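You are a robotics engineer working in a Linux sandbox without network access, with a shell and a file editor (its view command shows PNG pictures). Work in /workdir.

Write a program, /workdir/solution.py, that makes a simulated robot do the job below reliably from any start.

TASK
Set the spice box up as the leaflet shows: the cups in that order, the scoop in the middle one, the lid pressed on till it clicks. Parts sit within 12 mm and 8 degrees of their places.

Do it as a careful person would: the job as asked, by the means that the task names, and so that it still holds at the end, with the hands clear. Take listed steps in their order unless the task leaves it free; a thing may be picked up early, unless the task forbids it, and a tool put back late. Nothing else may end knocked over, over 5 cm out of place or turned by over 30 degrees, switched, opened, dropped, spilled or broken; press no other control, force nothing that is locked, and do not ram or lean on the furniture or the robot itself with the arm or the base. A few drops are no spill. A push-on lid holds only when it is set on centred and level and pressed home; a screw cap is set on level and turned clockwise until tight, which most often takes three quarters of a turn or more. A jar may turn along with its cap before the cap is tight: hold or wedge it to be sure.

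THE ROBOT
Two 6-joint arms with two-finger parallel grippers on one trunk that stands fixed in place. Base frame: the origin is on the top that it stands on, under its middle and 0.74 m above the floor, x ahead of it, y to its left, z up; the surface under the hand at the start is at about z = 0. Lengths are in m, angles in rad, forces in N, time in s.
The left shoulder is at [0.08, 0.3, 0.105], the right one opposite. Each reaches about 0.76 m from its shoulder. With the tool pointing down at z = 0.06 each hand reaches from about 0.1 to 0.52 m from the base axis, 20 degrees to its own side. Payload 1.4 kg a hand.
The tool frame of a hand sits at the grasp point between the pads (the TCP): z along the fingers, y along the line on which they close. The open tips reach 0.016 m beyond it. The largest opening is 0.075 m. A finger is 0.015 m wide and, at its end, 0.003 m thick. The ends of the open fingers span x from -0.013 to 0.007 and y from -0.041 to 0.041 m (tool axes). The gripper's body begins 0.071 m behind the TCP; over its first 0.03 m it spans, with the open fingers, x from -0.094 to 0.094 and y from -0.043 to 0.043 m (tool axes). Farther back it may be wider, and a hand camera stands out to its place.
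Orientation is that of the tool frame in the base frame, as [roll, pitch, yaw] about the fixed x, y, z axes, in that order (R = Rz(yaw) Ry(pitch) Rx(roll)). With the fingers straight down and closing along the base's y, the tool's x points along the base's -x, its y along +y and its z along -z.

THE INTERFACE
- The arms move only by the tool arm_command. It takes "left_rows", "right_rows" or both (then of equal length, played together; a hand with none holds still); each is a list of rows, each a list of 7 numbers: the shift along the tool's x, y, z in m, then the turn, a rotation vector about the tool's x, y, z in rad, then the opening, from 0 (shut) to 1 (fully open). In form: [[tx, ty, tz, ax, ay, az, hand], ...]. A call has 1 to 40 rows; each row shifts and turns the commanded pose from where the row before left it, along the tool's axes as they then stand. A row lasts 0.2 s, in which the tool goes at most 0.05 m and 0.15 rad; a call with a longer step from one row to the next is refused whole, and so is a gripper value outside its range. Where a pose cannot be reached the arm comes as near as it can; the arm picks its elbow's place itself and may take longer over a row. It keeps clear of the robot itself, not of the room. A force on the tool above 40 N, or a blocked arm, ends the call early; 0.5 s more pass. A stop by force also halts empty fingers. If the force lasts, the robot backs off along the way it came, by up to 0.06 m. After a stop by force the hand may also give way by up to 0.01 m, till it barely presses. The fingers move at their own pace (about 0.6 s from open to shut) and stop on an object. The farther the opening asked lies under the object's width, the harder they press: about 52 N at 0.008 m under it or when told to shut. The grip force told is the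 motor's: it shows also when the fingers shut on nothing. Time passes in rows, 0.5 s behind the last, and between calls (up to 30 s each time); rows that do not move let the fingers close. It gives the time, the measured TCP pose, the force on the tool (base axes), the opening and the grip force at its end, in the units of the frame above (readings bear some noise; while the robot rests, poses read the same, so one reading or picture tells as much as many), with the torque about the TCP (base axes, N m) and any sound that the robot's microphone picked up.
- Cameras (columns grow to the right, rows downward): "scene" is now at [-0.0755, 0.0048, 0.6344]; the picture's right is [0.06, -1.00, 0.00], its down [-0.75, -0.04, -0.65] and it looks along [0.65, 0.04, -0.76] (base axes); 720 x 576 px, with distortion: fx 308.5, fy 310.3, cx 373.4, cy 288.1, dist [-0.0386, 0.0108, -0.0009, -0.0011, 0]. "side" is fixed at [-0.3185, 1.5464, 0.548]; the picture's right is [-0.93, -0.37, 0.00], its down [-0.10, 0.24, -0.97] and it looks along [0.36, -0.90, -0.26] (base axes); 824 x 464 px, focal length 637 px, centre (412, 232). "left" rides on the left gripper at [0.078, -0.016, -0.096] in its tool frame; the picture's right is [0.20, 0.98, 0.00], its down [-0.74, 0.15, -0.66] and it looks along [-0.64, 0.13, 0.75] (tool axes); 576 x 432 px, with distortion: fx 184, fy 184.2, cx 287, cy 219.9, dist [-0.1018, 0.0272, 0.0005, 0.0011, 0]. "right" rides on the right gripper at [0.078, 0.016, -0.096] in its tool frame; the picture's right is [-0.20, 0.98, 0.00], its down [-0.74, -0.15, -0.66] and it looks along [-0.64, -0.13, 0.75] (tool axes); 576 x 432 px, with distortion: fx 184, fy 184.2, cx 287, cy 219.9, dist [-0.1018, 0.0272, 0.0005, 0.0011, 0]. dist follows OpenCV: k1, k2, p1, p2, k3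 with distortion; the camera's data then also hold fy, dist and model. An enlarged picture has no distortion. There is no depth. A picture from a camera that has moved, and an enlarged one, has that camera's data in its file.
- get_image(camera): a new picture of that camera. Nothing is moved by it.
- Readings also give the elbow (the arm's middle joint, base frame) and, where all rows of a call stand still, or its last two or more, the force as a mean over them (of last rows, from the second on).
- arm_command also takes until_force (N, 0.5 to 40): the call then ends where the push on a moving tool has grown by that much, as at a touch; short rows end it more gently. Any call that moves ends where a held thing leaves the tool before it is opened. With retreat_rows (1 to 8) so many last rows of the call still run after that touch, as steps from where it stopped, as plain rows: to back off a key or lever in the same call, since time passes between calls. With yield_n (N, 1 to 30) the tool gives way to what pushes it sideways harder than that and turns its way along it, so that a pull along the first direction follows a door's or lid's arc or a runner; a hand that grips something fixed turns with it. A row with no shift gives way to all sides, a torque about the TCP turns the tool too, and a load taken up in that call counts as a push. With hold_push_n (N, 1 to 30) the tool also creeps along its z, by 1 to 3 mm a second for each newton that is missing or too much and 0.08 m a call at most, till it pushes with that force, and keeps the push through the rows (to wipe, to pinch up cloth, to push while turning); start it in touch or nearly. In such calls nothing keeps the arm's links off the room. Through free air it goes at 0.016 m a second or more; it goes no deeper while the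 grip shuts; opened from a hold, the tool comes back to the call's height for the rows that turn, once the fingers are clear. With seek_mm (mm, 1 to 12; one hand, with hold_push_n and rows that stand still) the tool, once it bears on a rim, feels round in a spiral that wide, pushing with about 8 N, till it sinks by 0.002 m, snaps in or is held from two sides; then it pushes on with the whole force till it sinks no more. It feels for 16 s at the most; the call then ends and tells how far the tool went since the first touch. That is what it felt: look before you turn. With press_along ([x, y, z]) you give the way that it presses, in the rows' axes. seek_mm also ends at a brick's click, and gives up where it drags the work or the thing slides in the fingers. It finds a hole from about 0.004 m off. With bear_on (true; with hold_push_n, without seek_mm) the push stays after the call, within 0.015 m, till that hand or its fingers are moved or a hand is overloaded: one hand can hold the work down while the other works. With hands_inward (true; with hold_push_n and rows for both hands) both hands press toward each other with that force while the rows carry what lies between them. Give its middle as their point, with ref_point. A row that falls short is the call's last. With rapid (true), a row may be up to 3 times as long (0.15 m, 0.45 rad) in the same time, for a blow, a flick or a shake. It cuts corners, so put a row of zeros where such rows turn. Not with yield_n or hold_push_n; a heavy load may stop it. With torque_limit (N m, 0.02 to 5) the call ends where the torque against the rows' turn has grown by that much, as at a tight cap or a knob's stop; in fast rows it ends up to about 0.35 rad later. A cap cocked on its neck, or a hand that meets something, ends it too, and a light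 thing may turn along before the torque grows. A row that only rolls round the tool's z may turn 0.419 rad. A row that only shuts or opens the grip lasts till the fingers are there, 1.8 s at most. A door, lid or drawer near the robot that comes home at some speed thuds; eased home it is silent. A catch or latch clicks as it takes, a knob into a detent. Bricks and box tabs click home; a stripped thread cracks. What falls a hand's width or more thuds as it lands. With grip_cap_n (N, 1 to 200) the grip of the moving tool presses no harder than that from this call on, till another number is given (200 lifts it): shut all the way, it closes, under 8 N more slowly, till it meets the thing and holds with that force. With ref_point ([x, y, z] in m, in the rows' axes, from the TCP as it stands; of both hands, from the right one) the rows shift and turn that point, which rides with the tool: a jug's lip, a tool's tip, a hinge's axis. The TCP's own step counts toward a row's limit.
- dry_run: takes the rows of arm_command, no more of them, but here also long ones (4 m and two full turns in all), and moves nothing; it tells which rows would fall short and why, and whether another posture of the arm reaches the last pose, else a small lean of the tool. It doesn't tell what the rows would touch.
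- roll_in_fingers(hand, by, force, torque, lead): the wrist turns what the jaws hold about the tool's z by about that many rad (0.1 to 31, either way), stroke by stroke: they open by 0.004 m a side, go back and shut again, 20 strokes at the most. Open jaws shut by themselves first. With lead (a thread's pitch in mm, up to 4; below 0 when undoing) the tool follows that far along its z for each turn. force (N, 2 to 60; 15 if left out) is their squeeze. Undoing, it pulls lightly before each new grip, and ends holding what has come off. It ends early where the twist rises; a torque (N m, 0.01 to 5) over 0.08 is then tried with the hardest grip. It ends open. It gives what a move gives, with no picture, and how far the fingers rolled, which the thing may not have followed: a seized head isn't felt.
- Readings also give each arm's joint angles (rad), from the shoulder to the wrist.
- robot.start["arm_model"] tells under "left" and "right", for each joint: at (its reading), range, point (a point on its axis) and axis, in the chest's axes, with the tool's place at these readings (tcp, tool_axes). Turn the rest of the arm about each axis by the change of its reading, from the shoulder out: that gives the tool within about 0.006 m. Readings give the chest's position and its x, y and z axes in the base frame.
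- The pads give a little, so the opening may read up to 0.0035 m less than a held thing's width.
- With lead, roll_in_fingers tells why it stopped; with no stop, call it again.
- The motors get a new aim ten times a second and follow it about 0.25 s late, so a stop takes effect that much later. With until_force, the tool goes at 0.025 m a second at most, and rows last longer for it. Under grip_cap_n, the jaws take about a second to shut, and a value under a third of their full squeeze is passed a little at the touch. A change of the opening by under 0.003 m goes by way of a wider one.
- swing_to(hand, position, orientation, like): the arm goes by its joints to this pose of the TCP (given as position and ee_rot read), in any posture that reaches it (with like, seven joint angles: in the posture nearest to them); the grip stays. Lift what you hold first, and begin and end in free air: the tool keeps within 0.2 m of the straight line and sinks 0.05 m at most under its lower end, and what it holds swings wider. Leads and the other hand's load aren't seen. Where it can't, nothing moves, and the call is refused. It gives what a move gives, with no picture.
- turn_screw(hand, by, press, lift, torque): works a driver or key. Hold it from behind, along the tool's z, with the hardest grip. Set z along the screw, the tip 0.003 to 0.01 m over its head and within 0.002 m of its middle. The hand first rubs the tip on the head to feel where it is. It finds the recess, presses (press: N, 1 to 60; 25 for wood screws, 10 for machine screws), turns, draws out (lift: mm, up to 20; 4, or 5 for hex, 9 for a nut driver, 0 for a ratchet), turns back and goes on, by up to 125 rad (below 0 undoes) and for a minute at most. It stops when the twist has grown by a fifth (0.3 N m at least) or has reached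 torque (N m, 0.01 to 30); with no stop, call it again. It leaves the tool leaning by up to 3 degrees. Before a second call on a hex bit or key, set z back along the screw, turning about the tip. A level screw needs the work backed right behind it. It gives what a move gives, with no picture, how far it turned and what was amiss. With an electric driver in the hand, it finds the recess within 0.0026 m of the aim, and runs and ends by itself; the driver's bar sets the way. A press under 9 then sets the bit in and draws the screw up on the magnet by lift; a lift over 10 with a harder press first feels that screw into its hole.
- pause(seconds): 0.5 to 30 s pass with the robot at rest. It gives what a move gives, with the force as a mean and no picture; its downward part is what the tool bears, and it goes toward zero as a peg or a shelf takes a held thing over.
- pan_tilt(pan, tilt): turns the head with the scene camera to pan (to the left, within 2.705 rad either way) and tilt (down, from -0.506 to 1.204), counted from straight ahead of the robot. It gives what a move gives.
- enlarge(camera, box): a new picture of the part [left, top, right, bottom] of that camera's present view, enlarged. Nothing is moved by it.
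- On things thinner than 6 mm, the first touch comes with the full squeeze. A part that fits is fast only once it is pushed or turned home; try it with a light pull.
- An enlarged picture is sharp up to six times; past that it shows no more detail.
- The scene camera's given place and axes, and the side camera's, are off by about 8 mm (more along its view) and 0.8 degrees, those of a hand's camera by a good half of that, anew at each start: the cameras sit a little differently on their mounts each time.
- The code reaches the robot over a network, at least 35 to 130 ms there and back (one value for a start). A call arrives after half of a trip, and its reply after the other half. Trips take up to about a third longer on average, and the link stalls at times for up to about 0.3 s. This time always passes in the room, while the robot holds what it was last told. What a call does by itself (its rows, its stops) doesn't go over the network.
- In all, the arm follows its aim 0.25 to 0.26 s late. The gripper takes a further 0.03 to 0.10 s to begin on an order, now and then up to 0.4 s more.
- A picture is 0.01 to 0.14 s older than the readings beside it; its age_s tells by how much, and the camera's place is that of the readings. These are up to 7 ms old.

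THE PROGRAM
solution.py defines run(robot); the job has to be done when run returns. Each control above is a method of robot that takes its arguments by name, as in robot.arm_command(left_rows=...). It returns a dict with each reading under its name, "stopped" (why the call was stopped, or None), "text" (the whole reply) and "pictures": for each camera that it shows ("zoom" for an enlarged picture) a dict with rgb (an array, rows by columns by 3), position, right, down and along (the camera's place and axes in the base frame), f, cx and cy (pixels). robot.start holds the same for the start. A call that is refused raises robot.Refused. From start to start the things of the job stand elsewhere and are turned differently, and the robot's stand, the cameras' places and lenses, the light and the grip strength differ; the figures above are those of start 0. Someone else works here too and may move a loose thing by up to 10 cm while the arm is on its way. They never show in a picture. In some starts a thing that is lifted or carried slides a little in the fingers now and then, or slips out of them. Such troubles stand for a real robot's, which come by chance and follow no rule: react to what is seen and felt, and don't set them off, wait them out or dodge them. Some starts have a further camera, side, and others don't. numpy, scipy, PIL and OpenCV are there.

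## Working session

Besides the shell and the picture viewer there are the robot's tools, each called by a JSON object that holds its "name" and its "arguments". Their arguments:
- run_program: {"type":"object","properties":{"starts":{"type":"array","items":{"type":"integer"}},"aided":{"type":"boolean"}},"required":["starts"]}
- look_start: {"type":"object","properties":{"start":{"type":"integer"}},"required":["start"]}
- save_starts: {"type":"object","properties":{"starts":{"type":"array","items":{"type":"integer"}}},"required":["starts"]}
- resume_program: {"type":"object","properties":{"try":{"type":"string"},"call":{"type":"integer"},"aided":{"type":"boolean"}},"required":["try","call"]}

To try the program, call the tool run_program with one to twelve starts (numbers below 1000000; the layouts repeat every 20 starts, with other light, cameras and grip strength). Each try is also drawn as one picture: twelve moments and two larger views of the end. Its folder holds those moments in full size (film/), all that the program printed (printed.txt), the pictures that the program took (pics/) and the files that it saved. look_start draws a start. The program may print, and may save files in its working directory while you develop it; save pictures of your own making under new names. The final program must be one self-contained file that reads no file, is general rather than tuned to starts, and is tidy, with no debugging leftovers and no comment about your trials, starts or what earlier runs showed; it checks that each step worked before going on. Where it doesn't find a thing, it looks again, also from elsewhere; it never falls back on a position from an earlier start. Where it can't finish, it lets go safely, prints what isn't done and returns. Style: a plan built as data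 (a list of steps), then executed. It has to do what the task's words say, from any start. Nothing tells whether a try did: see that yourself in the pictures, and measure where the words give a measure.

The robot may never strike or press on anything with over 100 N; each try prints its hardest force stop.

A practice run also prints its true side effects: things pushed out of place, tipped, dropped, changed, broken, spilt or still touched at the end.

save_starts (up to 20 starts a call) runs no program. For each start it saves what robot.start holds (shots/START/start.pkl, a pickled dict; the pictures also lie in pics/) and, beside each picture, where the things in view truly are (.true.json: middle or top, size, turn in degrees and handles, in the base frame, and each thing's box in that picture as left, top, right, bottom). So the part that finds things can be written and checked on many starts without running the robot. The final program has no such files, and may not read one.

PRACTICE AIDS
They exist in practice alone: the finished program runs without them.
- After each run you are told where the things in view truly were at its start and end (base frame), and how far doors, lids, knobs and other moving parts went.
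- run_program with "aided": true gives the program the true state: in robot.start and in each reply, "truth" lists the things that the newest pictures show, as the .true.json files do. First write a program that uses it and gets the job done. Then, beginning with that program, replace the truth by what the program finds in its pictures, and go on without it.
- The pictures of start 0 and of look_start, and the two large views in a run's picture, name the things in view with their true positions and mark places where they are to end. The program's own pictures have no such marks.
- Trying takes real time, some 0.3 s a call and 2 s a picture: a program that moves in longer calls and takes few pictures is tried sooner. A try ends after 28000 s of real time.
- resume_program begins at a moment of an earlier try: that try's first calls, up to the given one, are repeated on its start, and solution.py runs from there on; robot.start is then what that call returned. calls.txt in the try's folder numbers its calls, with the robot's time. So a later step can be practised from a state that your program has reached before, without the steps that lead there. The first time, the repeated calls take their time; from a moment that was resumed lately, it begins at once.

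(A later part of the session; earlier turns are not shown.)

```bash
cd /workdir; cat src/f_work.py
```

```text
# ---------------------------------------------------------------- the work

# What is in the fingers, where and how it was taken, its pose in tool axes, and whether it would not go into its place so.
Load = namedtuple("Load", "name kind origin stance held awkward")

# Where the cups' rims belong, from the middle of the tin's.
SUNK = (TIN_FLOOR + CUP_HEIGHT - TIN_HEIGHT) * UP
SLOTS = {MIDDLE: SUNK, **{name: SUNK + RING_RADIUS * heading(-index * np.pi / 3) for index, name in enumerate(RING)}}
# The scoop lies across the middle cup, on the spice, its handle to the right.
SCOOP_IN_CUP = Solid(np.array([0, (HANDLE_END - BOWL) / 2, SCOOP_HEIGHT - SPICE_DEPTH]), turn(-np.pi / 2 * UP))
# Where an arm waits: its azimuth to its own side, and its reach.  A load stays over the table.
AWAY, ACROSS, AHEAD = (2.4, 0.44), (-0.9, 0.44), (0.0, 0.22)
# Where the left and the right arm wait while the head looks, and how far the head turns.
LOOKOUTS = [(AWAY, AWAY, 0.0), (AWAY, ACROSS, 0.0), (ACROSS, AWAY, 0.0), (AWAY, AWAY, 0.4), (AWAY, AWAY, -0.4)]


class Bench:
    """The two arms and what is known of the things: their poses, and in seated those in the tin, in the tin's axes."""

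    def __init__(self, robot):
        self.robot = robot
        self.arms = [Arm(robot, "left"), Arm(robot, "right")]
        self.poses, self.seated, self.spots, self.tray_rim = {}, {}, [], []
        self.first_look, self.leaflet, self.load, self.parked, self.spoilt = None, None, None, {}, []
        self.head = self.first_head = tuple(robot.start["head pan, tilt"])
        self.clicked = False

    # ------------------------------------------------------------ moving about

    def carries(self, arm):
        return self.load is not None and self.load.stance.arm is arm

    def go(self, arm, place, axes):
        stopped = arm.travel(place, axes, 0.03 if self.carries(arm) else 0.04)
        if stopped:
            raise Trouble(f"the {arm.side} arm was stopped on its way: {stopped}")

    def rise(self, arm):
        missing = CARRY_HEIGHT - arm.tool.centre[2]
        stopped = missing > 0.004 and arm.edge_to(arm.aim[0] + missing * UP, arm.aim[1])
        if stopped:
            raise Trouble(f"the {arm.side} arm was stopped as it rose: {stopped}")

    def park(self, arm, berth=AWAY):
        tilt, height = 0.55, 0.18
        if self.carries(arm):
            berth, tilt, height = AHEAD if berth == AWAY else berth, self.load.stance.tilt, CARRY_HEIGHT
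        if self.parked.get(arm) != berth:
            yaw = berth[0] * np.sign(arm.foot[1])
            self.parked.pop(arm, None)
            self.rise(arm)
            self.go(arm, arm.foot + berth[1] * heading(yaw) + height * UP, attitude(yaw, tilt))
            self.parked[arm] = berth

    def use(self, arm, inspect=False):
        """Clears the way for an arm.  The first time, and when told to, it inspects the tin and so learns its errors."""
        for other in self.arms:
            if other is not arm:
                self.park(other)
        self.parked.pop(arm, None)
        if inspect or not arm.levelled:
            out = at_height(self.known("tin").centre - arm.foot, 0.0)
            self.go(arm, arm.foot + np.clip(length(out) - 0.07, 0.2, 0.44) * unit(out) + 0.15 * UP, attitude(bearing(out), 0.42))
            self.sight_tin(arm, 0.05, 0.13)
            self.sight_tin(arm)

    def hover(self, stance, point):
        axes = attitude(stance.yaw, stance.tilt)
        self.use(stance.arm)
        self.go(stance.arm, at_height(point - axes @ grip_tip(stance.grip), CARRY_HEIGHT), axes)

    # ------------------------------------------------------------ seeing from the head

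    def known(self, name):
        if name not in self.poses:
            raise Trouble(f"the {name} is nowhere to be seen")
        return self.poses[name]

    def survey(self):
        """Looks over the table, with the arms and the head elsewhere as long as a loose thing is missing."""
        due = KINDS if all(map(self.is_done, CUPS)) else [*CUPS, "lid"]
        things = [name for name in ["tin", *due] if not self.load or name != self.load.name]
        found, self.spots = {}, []
        for index, (*berths, pan) in enumerate(LOOKOUTS):
            for arm, berth in sorted(zip(self.arms, berths), key=lambda pair: pair[1] != AWAY):
                self.park(arm, berth)
            head = self.first_head[0] + pan, self.first_head[1]
            if head != self.head:
                self.robot.pan_tilt(pan=head[0], tilt=head[1])
                self.head = head
            look = Survey(self.robot, self.leaflet)
            self.first_look, self.leaflet = self.first_look or look, look.leaflet
            self.spots = self.spots or look.bare_spots()
            self.find_cups(look, [name for name in things if name in CUPS], found, index == 0)
            if "lid" in things and "lid" not in found:
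                found.update(look.lid())
            if "tin" not in found:
                found.update(look.tin(found.get("lid")))
            if "scoop" in things and "scoop" not in found and "scoop" not in self.seated:
                found.update(look.scoop([found[name].centre for name in CUPS if name in found]))
                self.tray_rim = look.tray_rim(found["scoop"].centre) if "scoop" in found else []
            if self.leaflet and "tin" in found and all(name in found or name in self.seated for name in things):
                break
        if not self.leaflet:
            raise Trouble("the leaflet is nowhere to be seen")
        self.take_stock(found)

    def find_cups(self, look, names, found, as_at_first):
        """Adds cups to what is found: those with a bright rim, then, while one is missing, fallen ones and dull ones."""
        def add(cups):
            for name, pose in cups:
                if name not in found and all(radial(pose.centre - found[cup].centre) > 0.04 for cup in CUPS if cup in found):
                    found[name] = pose
            return [name for name in names if name not in found and name not in self.seated]

        lost = add(look.cups(names, False).items())
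        if lost and as_at_first:
            lost = add((lost[0], pose) for pose in look.fallen_cups(self.first_look))
        if lost:
            add(pair for pair in look.cups(names, True).items() if pair[0] in lost)

    def take_stock(self, found):
        """Takes over what the head found; the cups in the tin help to tell where the tin stands and how it is turned."""
        self.poses = dict(found)
        middle = self.known("tin").centre
        inside = [name for name in CUPS
                  if name in found and radial(found[name].centre - middle) < TIN_INSIDE and found[name].slant < LEVEL]
        pairs = [(self.seated[name].centre, found[name].centre) for name in inside if name in self.seated]
        self.poses["tin"] = tin = fitted_frame(*np.swapaxes([(np.zeros(3), middle), *pairs], 0, 1), TIN_HEIGHT)
        self.seated = {name: pose for name, pose in self.seated.items()
                       if name not in found or name in inside and radial(tin.at(pose.centre) - found[name].centre) < 0.008}
        for name in inside:
            self.seated.setdefault(name, Solid(at_height(tin.own(found[name].centre), SUNK[2])))
        self.place_seated()
        log("SURVEY", *["%s %s" % (n[:4], off_truth(n, p)) for n, p in self.poses.items()], "seated", list(self.seated), "spots", len(self.spots))

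    def place_seated(self):
        """Turns the tin's axes between the ring of cups as it stands and straight ahead, and poses what is in it."""
        turns = [wrap(bearing(self.seated[name].centre) - bearing(SLOTS[name])) for name in RING if name in self.seated]
        turns, yaw = [angle for angle in turns if abs(angle) < 0.2], self.poses["tin"].yaw
        angle = np.mean(turns) - np.clip((yaw + np.mean(turns)) / (1 + len(turns) / 1.5), -0.03, 0.03) if turns else -yaw
        ring = Solid(np.zeros(3), turn(angle * UP))
        self.poses["tin"] = self.poses["tin"].carrying(ring)
        self.seated = {name: ring.relative(pose) if name == "scoop" else Solid(ring.own(pose.centre))
                       for name, pose in self.seated.items()}
        self.poses.update({name: self.poses["tin"].carrying(pose) for name, pose in self.seated.items()})

    # ------------------------------------------------------------ seeing from the hand

    def sight(self, arm, name, guess, search, slant):
        """Measures a loose thing."""
        kind = kind_of(name, guess)
        view = arm.look(guess.centre, kind.radius + search + 0.004)
        found = kind.find(view, guess, search, slant)
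        log("  sight", name, found.seen, (found.centre - guess.centre) * 1000, np.degrees(found.normal[:2]), "z %.1f" % (1000 * found.centre[2]), "true", off_truth(name, found))
        if found.seen < kind.least or length(found.centre - guess.centre) > 2 * search or found.centre[2] < 0:
            raise Trouble(f"the hand's camera does not find the {name} where it was")
        if kind is SCOOP or found.slant > (LEANING if kind is LID else LEVEL):
            return found
        if kind is LID:
            found = found.upright()
        on_top = found.centre[2] - self.poses[name].centre[2] > 0.025
        return found if on_top else arm.learn(found, self.poses[name].centre)

    def seated_cups(self):
        return {name: pose.centre for name, pose in self.seated.items() if name in CUPS}

    def sight_tin(self, arm, search=0.02, slant=0.04):
        """Measures the tin and the cups in it from where all of its rim shows.  Gives the cups that showed."""
        known, cups = self.known("tin"), self.seated_cups()
        view = arm.look(known.centre, TIN_RIM + search + 0.008)
        tin = find_ring(view, known.carrying(Solid(0.2 * search * UP)), TIN_RIM, search, 0.012, slant, list(cups.values()),
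                        twist=0.05 if set(cups) & set(RING) else 1e-6)
        log("  sight tin", tin.seen, (tin.centre - known.centre) * 1000, np.degrees(tin.normal[:2]), np.degrees(tin.yaw))
        if tin.seen < 0.45 + 0.05 * len(cups) or tin.slant > 0.22 or tin.centre[2] < TIN_HEIGHT / 2:
            raise Trouble("the hand's camera does not find the tin where it was")
        cups = {name: find_ring(view, tin.carrying(Solid(offset)), CUP_RIM, 0.007, 0.0, 0.003, trust=0.0004)
                for name, offset in cups.items()}
        shown = [name for name in cups if cups[name].seen > 0.38]
        self.seated.update({name: Solid(at_height(tin.own(cups[name].centre), SUNK[2])) for name in shown})
        self.accept_tin(arm, tin)
        return shown

    def track_tin(self, arm, around, radius):
        """Measures the tin anew from close by, with whatever rims show around a point."""
        known = self.poses["tin"]
        view = arm.look(around, radius)
        tin = find_ring(view, known, TIN_RIM, 0.008, 0.005, 0.01, list(self.seated_cups().values()), 0.004)
        log("    track", tin.seen, (tin.centre - known.centre) * 1000, np.degrees(tin.normal[:2]), np.degrees(tin.yaw))
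        if tin.seen < 0.3:
            raise Trouble("the tin is no longer under the hand")
        self.accept_tin(arm, tin)

    def accept_tin(self, arm, tin):
        self.poses["tin"] = arm.learn(tin, at_height(self.poses["tin"].centre, TIN_HEIGHT)).upright()
        self.place_seated()

    def overlook(self, stance):
        self.hover(stance, self.known("tin").centre - 0.065 * heading(stance.yaw))
        return self.sight_tin(stance.arm)

    def is_held(self):
        return -0.0045 < self.load.stance.arm.gap - self.load.stance.grip.width < 0.003

    def measure_load(self):
        """Measures how the thing sits in the fingers, since it may slide, unless the camera has it edge on."""
        name, kind, _, stance, held, _ = self.load
        arm = stance.arm
        if not self.is_held():
            raise Trouble(f"the {name} is not in the fingers")
        known = arm.tool.carrying(held)
        if kind in FALLEN or held.own(arm.eye[0])[2] < 0.025:
            return
        found = kind.find(arm.look(known.centre, kind.radius + 0.01), known, 0.007, 0.12)
        log("    held", name, found.seen, "gap", arm.gap * 1000, (arm.tool.own(found.centre) - held.centre) * 1000, np.degrees(turn_vector(held.axes.T @ arm.tool.relative(found).axes)), "true", off_truth(name, found))
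        if found.seen > (0.6 if kind is SCOOP else 0.4):
            self.load = self.load._replace(held=arm.tool.relative(found))

    # ------------------------------------------------------------ where things go

    def slot(self, name):
        """A thing's place in the tin's axes.  A cup gives way a little to those that are in."""
        if name == "lid":
            return Solid(LID_PROUD * UP)
        if name == "scoop":
            return self.seated[MIDDLE].carrying(SCOOP_IN_CUP)
        trials = SLOTS[name] + [[x, y, 0] for x in ticks(0.005, 0.00025) for y in ticks(0.005, 0.00025)]
        gaps = [TIN_INSIDE - CUP_RADIUS - radial(trials)]
        gaps += [radial(trials - centre) - 2 * CUP_RADIUS for other, centre in self.seated_cups().items() if other != name]
        costs = 0.2 * radial(trials - SLOTS[name]) ** 2 + (np.maximum(0.0025 - np.array(gaps), 0) ** 2).sum(0)
        return Solid(trials[np.argmin(costs)])

    def is_done(self, name):
        if name == "lid":
            return self.clicked
        if name not in self.seated:
            return False
        if name == "scoop":
            miss = self.slot(name).relative(self.seated[name])
            return length(miss.centre) < 0.008 and length(turn_vector(miss.axes)) < np.radians(6)
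        return radial(self.seated[name].centre - SLOTS[name]) < 0.009

    def obstacles(self, name):
        obstacles = [Obstacle(top, TRAY_RIM / 2) for top in self.tray_rim if name == "scoop"]
        for other, pose in self.poses.items():
            if other == "tin":
                obstacles.append(Obstacle(pose.centre, TIN_RIM + 0.002, TIN_INSIDE))
            elif other == "lid" != name:
                obstacles += [Obstacle(pose.centre, KNOB), Obstacle(pose.centre - KNOB_HEIGHT * UP, LID_RADIUS)]
            elif other != name:
                hollow = (name, other) == ("scoop", MIDDLE)
                obstacles.append(Obstacle(pose.centre, KINDS[other].radius, hollow * (CUP_RIM - RIM_WIDTH / 2)))
        return obstacles

    def sites(self, name, pose, taking, grips=None, avoidable=False):
        """The sites for taking or leaving a thing.  Beside the leaflet only that side's arm goes."""
        x, y, _ = self.leaflet.own(pose.centre)
        arms, obstacles = [arm for arm in self.arms if x < -0.025 or y * arm.foot[1] > 0], self.obstacles(name)
        return {grip: Site(pose, grip, grip.opening if taking else grip.width + 0.004, obstacles, self.leaflet, arms,
                           4 * self.spoilt.count(grip) if pose is self.poses.get(name) else 0, avoidable)
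                for grip in grips or kind_of(name, pose).grips}
< truncated lines 263-265 >
..."scoop" else None)

    def rests(self, name, kind):
        """Poses in which a thing would stand on the bare table, those near the tin first."""
        obstacles = self.obstacles(name)
        room = 0.012 + (LID_RADIUS if kind is LID else kind.radius)
        spots = sorted(self.spots, key=lambda spot: radial(spot - self.known("tin").centre))
        return [Solid(spot + (kind.height + TRAY_FLOOR / 2) * UP, turn(yaw * UP)) for spot in spots
                if self.arms[0].from_posts(spot) > 0.13 and all(radial(spot - top) > radius + room for top, radius, _ in obstacles)
                for yaw in (YAWS[::3] if kind is SCOOP else [0.0])]

    def plan_detour(self, name, kind, limit, first_leg):
        """The first leg's stance and the rest by way of which a thing comes to its place at the least cost."""
        targets, best = self.targets(name), None
        for rest in self.rests(name, kind):
            leg = first_leg(rest, limit)
            onward = leg and best_carry(targets, self.sites(name, rest, True, list(targets), True), min(WORST, limit - leg.cost))
            if onward:
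                best, limit = (leg, rest), leg.cost + onward.cost - 0.2
        return best

    def plan_pickup(self, name):
        """How to take a thing: for its place if one arm can do that with ease, else for a rest on the way."""
        pose = self.known(name)
        if self.arms[0].from_posts(pose.centre) < 0.22:
            for arm in self.arms:
                self.park(arm)
        sources = self.sites(name, pose, True)
        best = best_carry(sources, self.targets(name)) if pose.slant < SLANTED else None
        if not best or best.cost > 7:
            detour = self.plan_detour(name, kind_of(name, pose), best.cost - 4 if best else HOPELESS, lambda rest, limit:
                                      best_carry(sources, self.sites(name, rest, False, list(sources), True), limit))
            best = detour[0] if detour else best
        if not best:
            raise Trouble(f"no grip takes the {name} on its way")
        return best

    def plan_delivery(self):
        """How to stand at the load's place, if it can be brought there as it is held."""
        name, _, _, stance, held, awkward = self.load
        site = self.targets(name).get(stance.grip)
        level = (attitude(0, stance.tilt) @ held.normal)[2] > np.cos(LEANING)
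        return site.stance(stance.arm, stance.tilt, WORST) if site and level and not awkward else None

    def plan_rest(self):
        """Where and how to put the load down."""
        name, kind, _, (_, arm, grip, tilt, _), held, _ = self.load
        best = self.plan_detour(name, kind, HOPELESS, lambda rest, limit:
                                self.sites(name, rest, False, [grip], True)[grip].release(arm, tilt, held.normal, limit))
        if not best:
            raise Trouble(f"there is no room to put the {name} down")
        return best

    # ------------------------------------------------------------ taking and leaving

    def spot(self, name, stance):
        """Brings the hand over a thing and measures it from there."""
        stance.arm.opening = max(stance.grip.opening, 0.05) / FULL_GAP
        pose = self.poses[name]
        fallen = kind_of(name, pose) in FALLEN
        self.hover(stance._replace(tilt=max(stance.tilt, 0.45)) if fallen else stance, grip_point(pose, stance.grip))
        slant = np.pi if fallen else 1.3 if name == "scoop" else 0.05 if pose.slant < LEVEL else 0.2
        self.poses[name] = self.sight(stance.arm, name, pose, 0.03, slant)

    def reach_down(self, name, stance):
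        """Steers the fingertips to their place at a thing.  Gives by how much they stay short.

        From close by a fallen cup shows little but reflections, so it is not measured again.
        """
        arm, grip, found = stance.arm, stance.grip, self.poses[name]
        tip, fallen = grip_tip(grip), kind_of(name, found) in FALLEN
        for _ in range(4):
            axes = attitude(stance.yaw if grip.facing is None else found.yaw + grip.facing, stance.tilt)
            above = max(0.04 if fallen else 0.014, 0.05 - (axes @ (arm.eye[0] - tip))[2])
            if arm.approach(tip, grip_point(found, grip) + (grip.depth + above) * UP, axes):
                self.spoilt.append(grip)
                raise Trouble(f"the hand is blocked over the {name}")
            if not fallen:
                found = self.poses[name] = self.sight(arm, name, found, 0.012, 0.15 if name == "scoop" else 0.03)
            if radial(grip_point(found, grip) - arm.tool.at(tip)) < np.clip(0.3 * (grip.opening - grip.width), 0.0015, 0.003):
                break
        arm.set_gap(grip.opening)
        short = arm.lower(tip, grip_point(found, grip), axes)
        log("  down", name, "short", short * 1000, (arm.tool.at(tip) - grip_point(found, grip)) * 1000)
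        return short

    def free_scoop(self):
        """Draws a scoop that leans on a tray's rim away from it, the shut fingertips in its bowl, so that it rights itself."""
        sites = self.sites("scoop", self.poses["scoop"], True, IN_BOWL)
        stance = best_carry(sites, sites, HOPELESS)
        if not stance:
            raise Trouble("the fingers do not get into the scoop's bowl")
        log("DRAG", stance.arm.side, "cost %.1f tilt %.0f yaw %.0f" % (stance.cost, np.degrees(stance.tilt), np.degrees(stance.yaw)))
        self.spot("scoop", stance)
        self.reach_down("scoop", stance)
        stance.arm.drag(0.025 * heading(bearing(self.poses["scoop"].normal)))
        log("  dragged", (stance.arm.tool.at(FINGERTIP) - self.poses["scoop"].centre) * 1000, stance.arm.force)
        self.rise(stance.arm)
        self.survey()

    def prepare(self, name):
        """Plans a grip and brings the hand over the thing; it plans anew if from there the thing lies otherwise."""
        for _ in range(3):
            planned, stance = self.known(name), self.plan_pickup(name)
            log("TAKE", name, stance.arm.side, "cost %.1f tilt %.0f yaw %.0f" % (stance.cost, np.degrees(stance.tilt), np.degrees(stance.yaw)), stance.grip)
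            self.spot(name, stance)
            lowest = self.poses[name].centre[2] + min(HANDLE_END * self.poses[name].axes[2, 0], 0)
            if name == "scoop" and len(self.tray_rim) and lowest > TRAY_HEIGHT + 0.0085:
                self.tray_rim = []
            elif self.poses[name].normal @ planned.normal > np.cos(LEANING):
                break
        return stance

    def take(self, name):
        """Grips a thing and lifts it."""
        if name not in self.poses:
            self.survey()
        for _ in range(2):
            if name == "scoop" and 0.3 < abs(self.known(name).axes[2, 1]) < 0.76:
                self.free_scoop()
        stance = self.prepare(name)
        arm, grip, kind = stance.arm, stance.grip, kind_of(name, self.poses[name])
        if self.reach_down(name, stance) > 0.35 * abs(grip.depth):
            self.spoilt.append(grip)
            raise Trouble(f"the fingers met something beside the {name}")
        found = self.poses[name]
        held = arm.tool.relative(found)
        if grip.facing is not None:
            held = held._replace(axes=align(held.axes @ heading(grip.facing + np.pi / 2), [0, 1, 0]) @ held.axes)
        held = held._replace(centre=held.centre - held.at(np.array(grip.point)) * [0, 1, 0])
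        arm.set_gap(0.0, grip_cap_n=kind.squeeze)
        self.load = Load(name, kind, found, stance, held, found.slant > SLANTED)
        self.spoilt.append(grip)
        self.measure_load()
        self.seated.pop(name, None)
        del self.poses[name]
        self.rise(arm)
        self.spoilt = []

    def load_pose(self):
        return self.load.stance.arm.tool.carrying(self.load.held)

    def bearing_load(self, stance, yaw):
        """The tool's axes that hold the load level (and turned to yaw, unless it is round), and its foot in them."""
        held, axes = self.load.held, attitude(stance.yaw, stance.tilt)
        if (axes @ held.normal)[2] > np.cos(LEANING):
            axes = align(axes @ held.normal, UP) @ axes
        if stance.grip.facing is not None:
            axes = turn((yaw - bearing(axes @ held.axes[:, 0])) * UP) @ axes
        return axes, held.centre - self.load.kind.height * axes.T @ UP

    def let_go(self):
        arm = self.load.stance.arm
        arm.set_gap(arm.gap + 0.006)
        self.load = None
        self.rise(arm)

    def set_down(self, stance, rest):
        """Lowers the load on the bare table till it touches."""
        name, arm = self.load.name, stance.arm
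        log("REST", name, rest.centre, np.degrees(rest.yaw), np.degrees(stance.yaw), "tilt", np.degrees(stance.tilt), "cost", stance.cost)
        self.hover(stance, grip_point(rest, stance.grip))
        self.measure_load()
        axes, foot = self.bearing_load(stance, rest.yaw)
        if arm.approach(foot, at_height(rest.centre, 0.025), axes):
            raise Trouble(f"the {name} met something over the table")
        doubt = 0.015 if self.load.kind in FALLEN else 0.005
        short = arm.lower(foot, at_height(rest.centre, -doubt), axes) - doubt
        log("  touch at", short * 1000, arm.force, off_truth(name, self.load_pose()))
        if not self.is_held() or short > 0.015:
            raise Trouble(f"the {name} did not come down on the table")
        if self.load.kind not in FALLEN:
            pose = self.load_pose().upright()
            self.poses[name] = pose._replace(centre=at_height(pose.centre, rest.centre[2]))
        self.let_go()

    def line_up(self, stance):
        """Brings the load just over its place in the tin, measuring both after each move."""
        name, arm = self.load.name, stance.arm
        for _ in range(6):
            tin, goal = self.poses["tin"], self.poses["tin"].carrying(self.slot(name))
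            axes, foot = self.bearing_load(stance, goal.yaw)
            if arm.approach(foot, at_height(goal.centre, tin.centre[2] + 0.009), axes):
                raise Trouble(f"the {name} met something over the tin")
            self.measure_load()
            self.track_tin(arm, goal.centre - 0.03 * heading(stance.yaw) * (name != "lid"), 0.11 if name == "lid" else 0.075)
            goal, pose = self.poses["tin"].carrying(self.slot(name)), self.load_pose()
            miss = radial(pose.at(-KINDS[name].height * UP) - goal.centre)
            log("  line", name, (pose.at(-KINDS[name].height * UP) - at_height(goal.centre, self.poses["tin"].centre[2])) * 1000, "slant", np.degrees(pose.slant), "true", in_tin(name))
            if miss < 0.0011 and pose.slant < 0.03:
                return
        if miss > 0.0025:
            raise Trouble(f"the {name} does not come over its place")

    def lower_load(self, stance):
        """Lowers the load into its place.  Gives by how much it stays short."""
        name = self.load.name
        goal = self.poses["tin"].carrying(self.slot(name))
        axes, foot = self.bearing_load(stance, goal.yaw)
        short = stance.arm.lower(foot, goal.centre - KINDS[name].height * UP, axes)
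        log("  lowered", name, "short", short * 1000, stance.arm.force, "true", in_tin(name))
        if not self.is_held():
            raise Trouble(f"the {name} is not in the fingers")
        return short

    def seat(self, stance, slack):
        """Lines the load up and lowers it; where it stays more than slack (m) short, it is lined up anew."""
        for allowed in slack:
            self.overlook(stance)
            self.measure_load()
            self.line_up(stance)
            if self.lower_load(stance) < allowed:
                return
            self.rise(stance.arm)
        self.load = self.load._replace(awkward=True)
        raise Trouble(f"the {self.load.name} does not go down into its place")

    def leave_cup(self, stance):
        name = self.load.name
        self.seat(stance, (0.005, 0.015, 0.015))
        self.seated[name] = Solid(at_height(self.poses["tin"].own(self.load_pose().centre), SUNK[2]))
        self.let_go()
        if name not in self.overlook(stance):
            del self.seated[name]
            raise Trouble(f"the {name} does not show in its place")
        log("  SEATED", name, (self.seated[name].centre - SLOTS[name]) * 1000, "true", in_tin(name))

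    def leave_scoop(self, stance):
        self.seat(stance, (0.004, 0.004, 0.006))
        self.seated["scoop"] = self.poses["tin"].relative(self.load_pose())
        self.let_go()
        stance.arm.opening = 1.0
        self.overlook(stance)
        del self.seated["scoop"]
        found = self.sight(stance.arm, "scoop", self.poses["scoop"], 0.008, 0.4)
        self.seated["scoop"] = self.poses["tin"].relative(found)
        self.place_seated()
        miss = self.slot("scoop").relative(self.seated["scoop"])
        log("  SEATED scoop", miss.centre * 1000, np.degrees(turn_vector(miss.axes)), "true", in_tin("scoop"))

    def leave_lid(self, stance):
        arm = stance.arm
        arm.sounds = ""
        self.seat(stance, (0.006, 0.006, 0.006))
        if not arm.press():
            raise Trouble("the lid does not click")
        self.clicked = True
        self.let_go()
        self.overlook(stance)

    def put(self, name, leave):
        """Carries a thing to its place in the tin, by way of a rest where one grip cannot do it all."""
        if name in self.seated_cups() and not self.load:
            self.use(min(self.arms, key=lambda arm: radial(self.poses["tin"].centre - arm.foot)), inspect=True)
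        for _ in range(0 if self.is_done(name) else 6):
            if not self.load:
                self.take(name)
            stance = self.plan_delivery() if self.load.name == name else None
            if stance:
                log("DELIVER", name, "cost %.1f yaw %.0f" % (stance.cost, np.degrees(stance.yaw)))
                leave(self, stance)
                break
            self.set_down(*self.plan_rest())
        if not self.is_done(name):
            raise Trouble(f"the {name} is not in its place")

    def take_bearings(self):
        """Frees the hands, unless one holds a thing well, and looks at everything anew."""
        if self.load and not self.is_held():
            self.seated.pop(self.load.name, None)
            self.load = None
        for arm in self.arms:
            if not self.carries(arm) and arm not in self.parked:
                arm.set_gap(arm.gap + 0.006)
        for arm in self.arms:
            if not (arm.calibrated or self.carries(arm) or arm.calibrate()):
                self.park(arm, AHEAD)
                arm.calibrate()
        self.survey()

    def put_aside(self):
        """Puts what is still held on the bare table."""
        if self.load and self.is_held():
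            self.set_down(*self.plan_rest())

    def put_back(self):
        """Puts what is still held where it was taken from."""
        if self.load and self.is_held():
            self.set_down(self.load.stance, self.load.origin)
```

```bash
cd /workdir; cat src/a_head.py src/d_plan.py src/g_run.py; sed -n 258,268p src/f_work.py
```

```text
"""Sets up the spice box as its leaflet shows: seven cups, the scoop, the lid.

The head camera finds the things.  Every grip and every placing is then steered
with the hand's camera, which measures the rims of cups and tin against the
fingertips, so that the errors of the arm's own readings drop out.
"""
import functools
import heapq
import itertools
import re
from collections import Counter, namedtuple

import cv2
import numpy as np
from scipy.optimize import linear_sum_assignment
from scipy.spatial.transform import Rotation

UP = np.array([0.0, 0.0, 1.0])
FINGERS_DOWN = np.diag([-1.0, 1.0, -1.0])

# The ring of cups as the leaflet shows it from above: clockwise from the far side.
MIDDLE = "turmeric"
RING = ["chilli", "coconut", "mustard", "pink salt", "cardamom", "cumin"]
CUPS = [MIDDLE] + RING

# How the spices look (red, green, blue).
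COLOURS = {"turmeric": (155, 107, 31), "chilli": (120, 38, 39), "coconut": (184, 177, 172), "mustard": (30, 32, 42),
           "pink salt": (160, 108, 118), "cardamom": (84, 112, 65), "cumin": (85, 66, 50)}

# The things (m).  A rim's radius is that of the middle of its top face.
RIM_WIDTH = 0.0015
CUP_RIM, CUP_RADIUS, CUP_WALL, CUP_FOOT, CUP_HEIGHT, SPICE_DEPTH = 0.02725, 0.0278, 0.0268, 0.0264, 0.042, 0.013
TIN_RIM, TIN_INSIDE, TIN_HEIGHT, TIN_FLOOR = 0.0904, 0.0895, 0.05, 0.004
BOWL, BOWL_WALL, BOWL_TAPER, BOWL_DEPTH, BOWL_FOOT, SCOOP_HEIGHT = 0.012, 0.00105, 0.0005, 0.0075, 0.0081, 0.012
HANDLE_END, HANDLE_HALF, HANDLE_THICK, HANDLE_BEVEL = 0.0319, 0.0039, 0.0025, 0.00085
KNOB, KNOB_BEVEL, KNOB_HEAD, KNOB_NECK, KNOB_HEIGHT = 0.0159, 0.002, 0.0158, 0.0116, 0.0252
LID_RADIUS, LID_HEIGHT, LID_PROUD = 0.096, 0.037, 0.028
TRAY_FLOOR, TRAY_HEIGHT, TRAY_RIM = 0.004, 0.012, 0.006
RING_RADIUS = 0.0587
LEAFLET_HALF, LEAFLET_HEIGHT, LEAFLET_LEAN = 0.21, 0.265, 0.49

# The hand (m, rad, N).
FULL_GAP = 0.075
FINGERTIP = np.array([0.0, 0.0, 0.016])
CARRY_HEIGHT = 0.12
OPEN_GROUND = 0.44
RUN_UP = np.array([0.018, 0.014, 0.014, 0.03, 0.03, 0.03])
SETTLING_ROWS = 3
LEVEL, SLANTED, LEANING, TOPPLED = 0.1, 0.17, 0.25, 0.8
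TOUCH, PRESS = 12, 28


class Trouble(Exception):
    """A step did not work out."""


# ---------------------------------------------------------------- geometry

def turn(vector):
    return cv2.Rodrigues(np.asarray(vector, float))[0]


def turn_vector(matrix):
    return Rotation.from_matrix(matrix).as_rotvec()


def unit(vector):
    vector = np.asarray(vector, float)
    return vector / np.maximum(np.linalg.norm(vector, axis=-1, keepdims=True), 1e-12)


def length(vector):
    return float(np.linalg.norm(vector))


def wrap(angle):
    return (angle + np.pi) % (2 * np.pi) - np.pi


def heading(angle):
    return np.array([np.cos(angle), np.sin(angle), 0.0])


def bearing(vector):
    return float(np.arctan2(vector[1], vector[0]))


def at_height(point, z):
    return np.array([point[0], point[1], z])


def proper(matrix):
    u, _, vt = np.linalg.svd(matrix)
    return u @ vt


def align(a, b):
    """The least turn that takes direction a to direction b."""
    a, b = unit(a), unit(b)
    axis = np.cross(a, b)
    return turn(unit(axis) * np.arctan2(length(axis), a @ b))


def attitude(yaw, tilt, lean=0.0):
    """Tool axes: facing along yaw, the fingers tilted ahead about the line on which they close."""
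    return turn([0, 0, yaw]) @ turn([0, -tilt, 0]) @ turn([lean, 0, 0]) @ FINGERS_DOWN


def attitude_angles(axes):
    yaw, pitch, lean = Rotation.from_matrix(axes @ FINGERS_DOWN).as_euler("ZYX")
    return yaw, -pitch, lean


def circle(centre, normal, radius, count=96):
    """Points of a circle and its tangents there."""
    a = unit(np.cross([0, 1, 0], normal))
    b = np.cross(unit(normal), a)
    t = np.arange(count)[:, None] * 2 * np.pi / count
    return centre + radius * (np.cos(t) * a + np.sin(t) * b), np.cos(t) * b - np.sin(t) * a


def from_leaflet(points, leaflet):
    """How far points keep from the leaflet's board and from the room behind it."""
    x, y, z = leaflet.own(points).T
    before = z * np.sin(LEAFLET_LEAN) - x * np.cos(LEAFLET_LEAN)
    return np.maximum.reduce([before, np.abs(y) - LEAFLET_HALF, z - LEAFLET_HEIGHT]).min()


class Solid(namedtuple("Solid", "centre axes seen", defaults=(np.eye(3), 0.0))):
    """A thing's pose: the middle of its top and its axes, with the share of its edges that a picture showed."""

    @property
    def normal(self):
        return self.axes[:, 2]

    @property
    def yaw(self):
        return bearing(self.axes[:, 0])

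    @property
    def slant(self):
        return float(np.arccos(min(self.axes[2, 2], 1.0)))

    def at(self, point):
        return self.centre + point @ self.axes.T

    def own(self, point):
        return (point - self.centre) @ self.axes

    def carrying(self, other):
        """A pose that is given in this one's axes, in the axes that this one is given in."""
        return Solid(self.at(other.centre), self.axes @ other.axes, other.seen)

    def relative(self, other):
        return Solid(self.own(other.centre), self.axes.T @ other.axes, other.seen)

    def upright(self):
        return self._replace(axes=turn(self.yaw * UP))


def fitted_frame(own, seen, z):
    """The level pose at a height that lays points given in its own axes best on where they are seen."""
    a, b = own - own.mean(0), seen - seen.mean(0)
    axes = turn(np.arctan2(np.cross(a, b)[:, 2].sum(), (a * b)[:, :2].sum() + 1e-4) * UP)
    return Solid(at_height(seen.mean(0) - axes @ own.mean(0), z), axes)

# ---------------------------------------------------------------- choosing grips

# A way to hold a thing: the point of it that comes between the pads, and how far under that the fingertips go; the
# way that the hand faces, from the thing's x (None if it is round); where along the fingertips it is held; its width.
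Grip = namedtuple("Grip", "cost point depth facing slide width opening")
# A kind of thing: how to measure it, the share of its edges that must show, its size, and the ways to hold it.
Kind = namedtuple("Kind", "find least radius height squeeze grips")
# An upright cylinder that the hand must keep off; with a bore it is a wall.
Obstacle = namedtuple("Obstacle", "top radius bore", defaults=(0.0,))
# How a hand stands to take or leave a thing.
Stance = namedtuple("Stance", "cost arm grip tilt yaw")

CUP_GRIPS = [Grip(cost, (0, 0, 0), 0.012, None, slide, 0.055, opening)
             for cost, slide, opening in ((0, 0.004, 0.072), (0.6, 0, 0.072), (1.6, -0.004, 0.072), (2, 0.002, 0.061))]
CUP = Kind(find_cup, 0.5, CUP_RADIUS, CUP_HEIGHT, 10, CUP_GRIPS)
FALLEN = LYING, UPENDED = [Kind(find_fallen, 0.42, 0.045, 0.03, 10, [Grip(0, (0, 0, 0), depth, None, 0, 0.055, FULL_GAP)])
                           for depth in (0.009, -0.007)]
HANDLE_GRIPS = [Grip(cost, (x, 0, 0), 0.006, facing, 0, 0.0075, opening)
                for facing in (np.pi, 0) for cost, x, opening in ((0, 0.02, 0.016), (1, 0.022, 0.013))]
BOWL_GRIPS = [Grip(1 + 100 * abs(slide), (0, 0, 0), 0.006, facing, slide, 0.024, 0.032)
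              for facing in np.radians([180, 0, 45, -45, 135, -135]) for slide in (0, -0.004, 0.004)]
LENGTH_GRIPS = [Grip(1 + 100 * abs(slide), (0.01, 0, 0), 0.006, facing, slide, 0.044, 0.054)
                for facing in (np.pi / 2, -np.pi / 2) for slide in (0, -0.003, 0.004)]
IN_BOWL = [Grip(0, (0, 0, 0), 0.012, facing, 0.001, 0.0, 0.0) for facing in (np.pi, 0)]
SCOOP = Kind(find_scoop, 0.5, HANDLE_END, SCOOP_HEIGHT, 15, HANDLE_GRIPS + BOWL_GRIPS + LENGTH_GRIPS)
LID = Kind(find_knob, 0.5, KNOB, LID_HEIGHT, 50, [Grip(0, (0, 0, 0), 0.017, None, 0, 0.032, 0.055)])
KINDS = dict(dict.fromkeys(CUPS, CUP), scoop=SCOOP, lid=LID)

TILTS = sorted(np.radians([-30, -22, -15, -8, 0, 8, 14, 20, 25, 30, 35, 40, 45, 50, 55]), key=lambda tilt: abs(tilt - 0.33))
YAWS = np.radians(np.arange(-180, 180, 10))
COLLISION, WORST, HOPELESS = 12, 14, 70
# What it costs to let a thing go at a slant (rad): it drops upright, else onto its side, else onto its head.
UNRIGHTED = [0, 0.7, 1.05, 1.9, 2.3, np.pi], [0, 3, 25, 28, 50, 52]


def kind_of(name, pose):
    if name in CUPS and pose.slant > TOPPLED:
        return LYING if pose.slant < np.pi - TOPPLED else UPENDED
    return KINDS[name]


def finger_points(gap):
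    points = [[x, gap / 2 + max(0.003, 0.0014 + 0.16 * up, 0.4 * up - 0.006), FINGERTIP[2] - up]
              for up in (0, 0.003, 0.006, 0.009, 0.012, 0.016, 0.02, 0.026, 0.035, 0.05)
              for x in np.linspace(-0.007 - up, 0.007, 7)]
    return np.vstack([points, np.multiply(points, [1, -1, 1])])


def body_points(gap):
    """The corners of the hand's camera, of its body and of the fingers' roots."""
    rows = [(0.086, -0.089, 0.03), (0.099, -0.105, 0.03), (0.05, -0.11, 0.03), (0.007, -0.071, 0.05), (-0.094, -0.071, 0.05)]
    rows += [(x, -0.052, gap / 2 + 0.034) for x in (0.007, -0.025, -0.06, -0.09)]
    return np.array([[x, y, z] for x, z, half in rows for y in np.linspace(-half, half, 5)])


def clearance(points, obstacles):
    """The least distance of any of the points from the obstacles."""
    if not obstacles:
        return np.inf
    tops, radii, bores = map(np.array, zip(*obstacles))
    offsets = points[:, None] - tops
    out = radial(offsets)
    return np.maximum(np.maximum(out - radii, bores - out), offsets[..., 2]).min()


def grip_tip(grip):
    return FINGERTIP + [grip.slide, 0, 0]


def grip_point(pose, grip):
    return pose.at(np.array(grip.point)) - grip.depth * UP


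class Site:
    """A thing's pose at which a hand is to take or leave it with one grip.

    Only at a site that cannot be avoided does the hand go near the robot itself, if a dry run lets it.
    """

    def __init__(self, pose, grip, gap, obstacles, leaflet, arms, cost, avoidable):
        self.point, self.normal, self.grip, self.leaflet = grip_point(pose, grip), pose.normal, grip, leaflet
        self.gap, self.fingers, self.body = gap, finger_points(gap), body_points(gap)
        self.yaws = YAWS if grip.facing is None else [pose.yaw + grip.facing]
        self.obstacles = [obstacle for obstacle in obstacles if radial(obstacle.top - self.point) < obstacle.radius + 0.15]
        self.arms = [arm for arm in arms if radial(self.point - arm.foot) < 0.68]
        self.cost, self.avoidable, self.queues = cost, avoidable, {}
        if grip in BOWL_GRIPS:
            self.obstacles += [Obstacle(pose.at(np.array([x, 0, 0])), HANDLE_HALF - 0.002) for x in (0.016, 0.02, 0.024)]

    def twist(self, arm, place, axes):
        """What it costs that the wrist is rolled, and that the fingers close askew on the thing."""
        roll = abs(wrap(attitude_angles(axes)[0] - bearing(self.point - arm.foot)))
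        skew = self.grip.width * self.normal @ axes[:, 1] / (0.007 if self.grip.facing is None else 0.003)
        return 0.3 * roll ** 2 + (max(roll - 1.8, 0) / 0.08) ** 2 + skew ** 2

    def crowding(self, arm, place, axes):
        """What it costs that fingers and hand come near other things, or near the robot."""
        fingers, body = place + self.fingers @ axes.T, place + self.body @ axes.T
        beside = min(clearance(fingers, self.obstacles), from_leaflet(fingers, self.leaflet) - 0.003)
        room = min(clearance(body, self.obstacles), from_leaflet(body, self.leaflet) + 0.01, body[:, 2].min())
        return ((max(0.004 - beside, 0) / 0.002) ** 2 + COLLISION * np.clip(-beside / 0.001, 0, 1)
                + (max(0.022 - room, 0) / 0.006) ** 2 + (max(0.025 - arm.leeway(place, axes), 0) / 0.012) ** 2)

    def strain(self, arm, place, axes):
        """What it costs that the arm comes near the end of its reach."""
        out = heading(bearing(place - arm.foot))
        place, axes = arm.as_read(place + 0.008 * out, turn(0.05 * np.cross(UP, out)) @ axes)
        return sum((arm.chain.shortfall(place + rise * UP, axes) / allowed) ** 2 for rise, allowed in ((0, 0.02), (0.065, 0.04)))

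    def blocking(self, arm, place, axes):
        """What it costs that the robot's body leaves no room for the hand, or none to spare."""
        leeway = arm.leeway(*arm.as_read(place, axes))
        if leeway > 0.04:
            return 0.0
        if self.avoidable or leeway < -0.012:
            return np.inf
        nearer = place - 0.006 * heading(bearing(place - arm.foot)) - 0.006 * UP
        blocked = arm.blocked([place + 0.06 * UP, place + 0.03 * UP, place, nearer, nearer + 0.035 * UP], axes, self.gap)
        return np.inf if any(blocked[:3]) else 8.0 * any(blocked)

    def stance(self, arm, tilt, limit):
        """The least costly way for an arm to stand here with this tilt, if it costs less than limit."""
        costs = self.twist, self.crowding, self.strain, self.blocking
        queue = self.queues.setdefault((arm, tilt), [(self.cost, 0, yaw) for yaw in self.yaws])
        while arm in self.arms and queue[0][0] < limit:
            cost, stage, yaw = queue[0]
            if stage == len(costs):
                return Stance(cost, arm, self.grip, tilt, yaw)
            axes = attitude(yaw, tilt)
            cost += costs[stage](arm, self.point - axes @ grip_tip(self.grip), axes)
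            heapq.heapreplace(queue, (cost, stage + 1, yaw))
        return None

    def release(self, arm, tilt, normal, limit):
        """How to stand here with a load whose normal is given in tool axes.  One that is not level is tilted back."""
        slants = {after: np.arccos(np.clip(attitude(0, after)[2] @ normal, -1, 1)) for after in [tilt, *TILTS]}
        if slants[tilt] < LEANING:
            return self.stance(arm, tilt, limit)
        best = None
        for after in sorted(slants, key=slants.get):
            cost = np.interp(slants[after], *UNRIGHTED)
            stance = self.stance(arm, after, limit - cost)
            if stance:
                limit = cost + stance.cost
                best = stance._replace(cost=limit)
        return best


def best_carry(sources, targets, limit=WORST):
    """The best stance in which to take a thing, with the cost of the whole carry.

    Sources and targets map grips to sites.
    """
    best = None
    for tilt, grip in itertools.product(TILTS, [grip for grip in sources if grip in targets]):
        cost = grip.cost + ((tilt - 0.3) / 0.35) ** 2 + (max(tilt - 0.45, 0) / 0.11) ** 2
        for arm in sources[grip].arms:
            start = sources[grip].stance(arm, tilt, limit - cost)
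            normal = start and sources[grip].normal @ attitude(start.yaw, tilt)
            end = start and targets[grip].release(arm, tilt, normal, limit - cost - start.cost)
            if end:
                limit = cost + start.cost + end.cost
                best = start._replace(cost=limit)
    return best

# ---------------------------------------------------------------- the plan

Step = namedtuple("Step", "thing leave words")

PLAN = [Step(name, Bench.leave_cup, f"put the {name} cup in its place") for name in CUPS] + [
    Step("scoop", Bench.leave_scoop, "lay the scoop in the middle cup"),
    Step("lid", Bench.leave_lid, "press the lid on till it clicks")]
TRIES = 6


def open_steps(bench):
    return [] if bench.clicked else [step for step in PLAN if not bench.is_done(step.thing)]


def execute(bench):
    """Takes the first open step again and again; after a trouble it looks at everything anew."""
    setbacks, settled = Counter(), False
    while open_steps(bench) and max(setbacks.values(), default=0) < TRIES:
        step = open_steps(bench)[0]
        try:
            if settled:
                bench.put(step.thing, step.leave)
            else:
                bench.take_bearings()
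            settled = True
        except (Trouble, bench.robot.Refused) as trouble:
            print(f"Trouble at '{step.words}': {trouble}.")
            log("TROUBLE", trouble)
            setbacks[step] += 1
            settled = False


def run(robot):
    bench = Bench(robot)
    execute(bench)
    for last in (bench.put_aside, bench.put_back, *(functools.partial(bench.park, arm) for arm in bench.arms)):
        try:
            last()
        except (Trouble, robot.Refused) as trouble:
            print(f"Trouble while clearing the hands: {trouble}.")
    missing = [step.words for step in open_steps(bench)]
    print("Not done: " + "; ".join(missing) + "." if missing else "The spice box is set up.")
        x, y, _ = self.leaflet.own(pose.centre)
        arms, obstacles = [arm for arm in self.arms if x < -0.025 or y * arm.foot[1] > 0], self.obstacles(name)
        return {grip: Site(pose, grip, grip.opening if taking else grip.width + 0.004, obstacles, self.leaflet, arms,
                           4 * self.spoilt.count(grip) if pose is self.poses.get(name) else 0, avoidable)
                for grip in grips or kind_of(name, pose).grips}

    def targets(self, name):
        return self.sites(name, self.known("tin").carrying(self.slot(name)), False, HANDLE_GRIPS if name == "scoop" else None)

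    def rests(self, name, kind):
        """Poses in which a thing would stand on the bare table, those near the tin first."""
```

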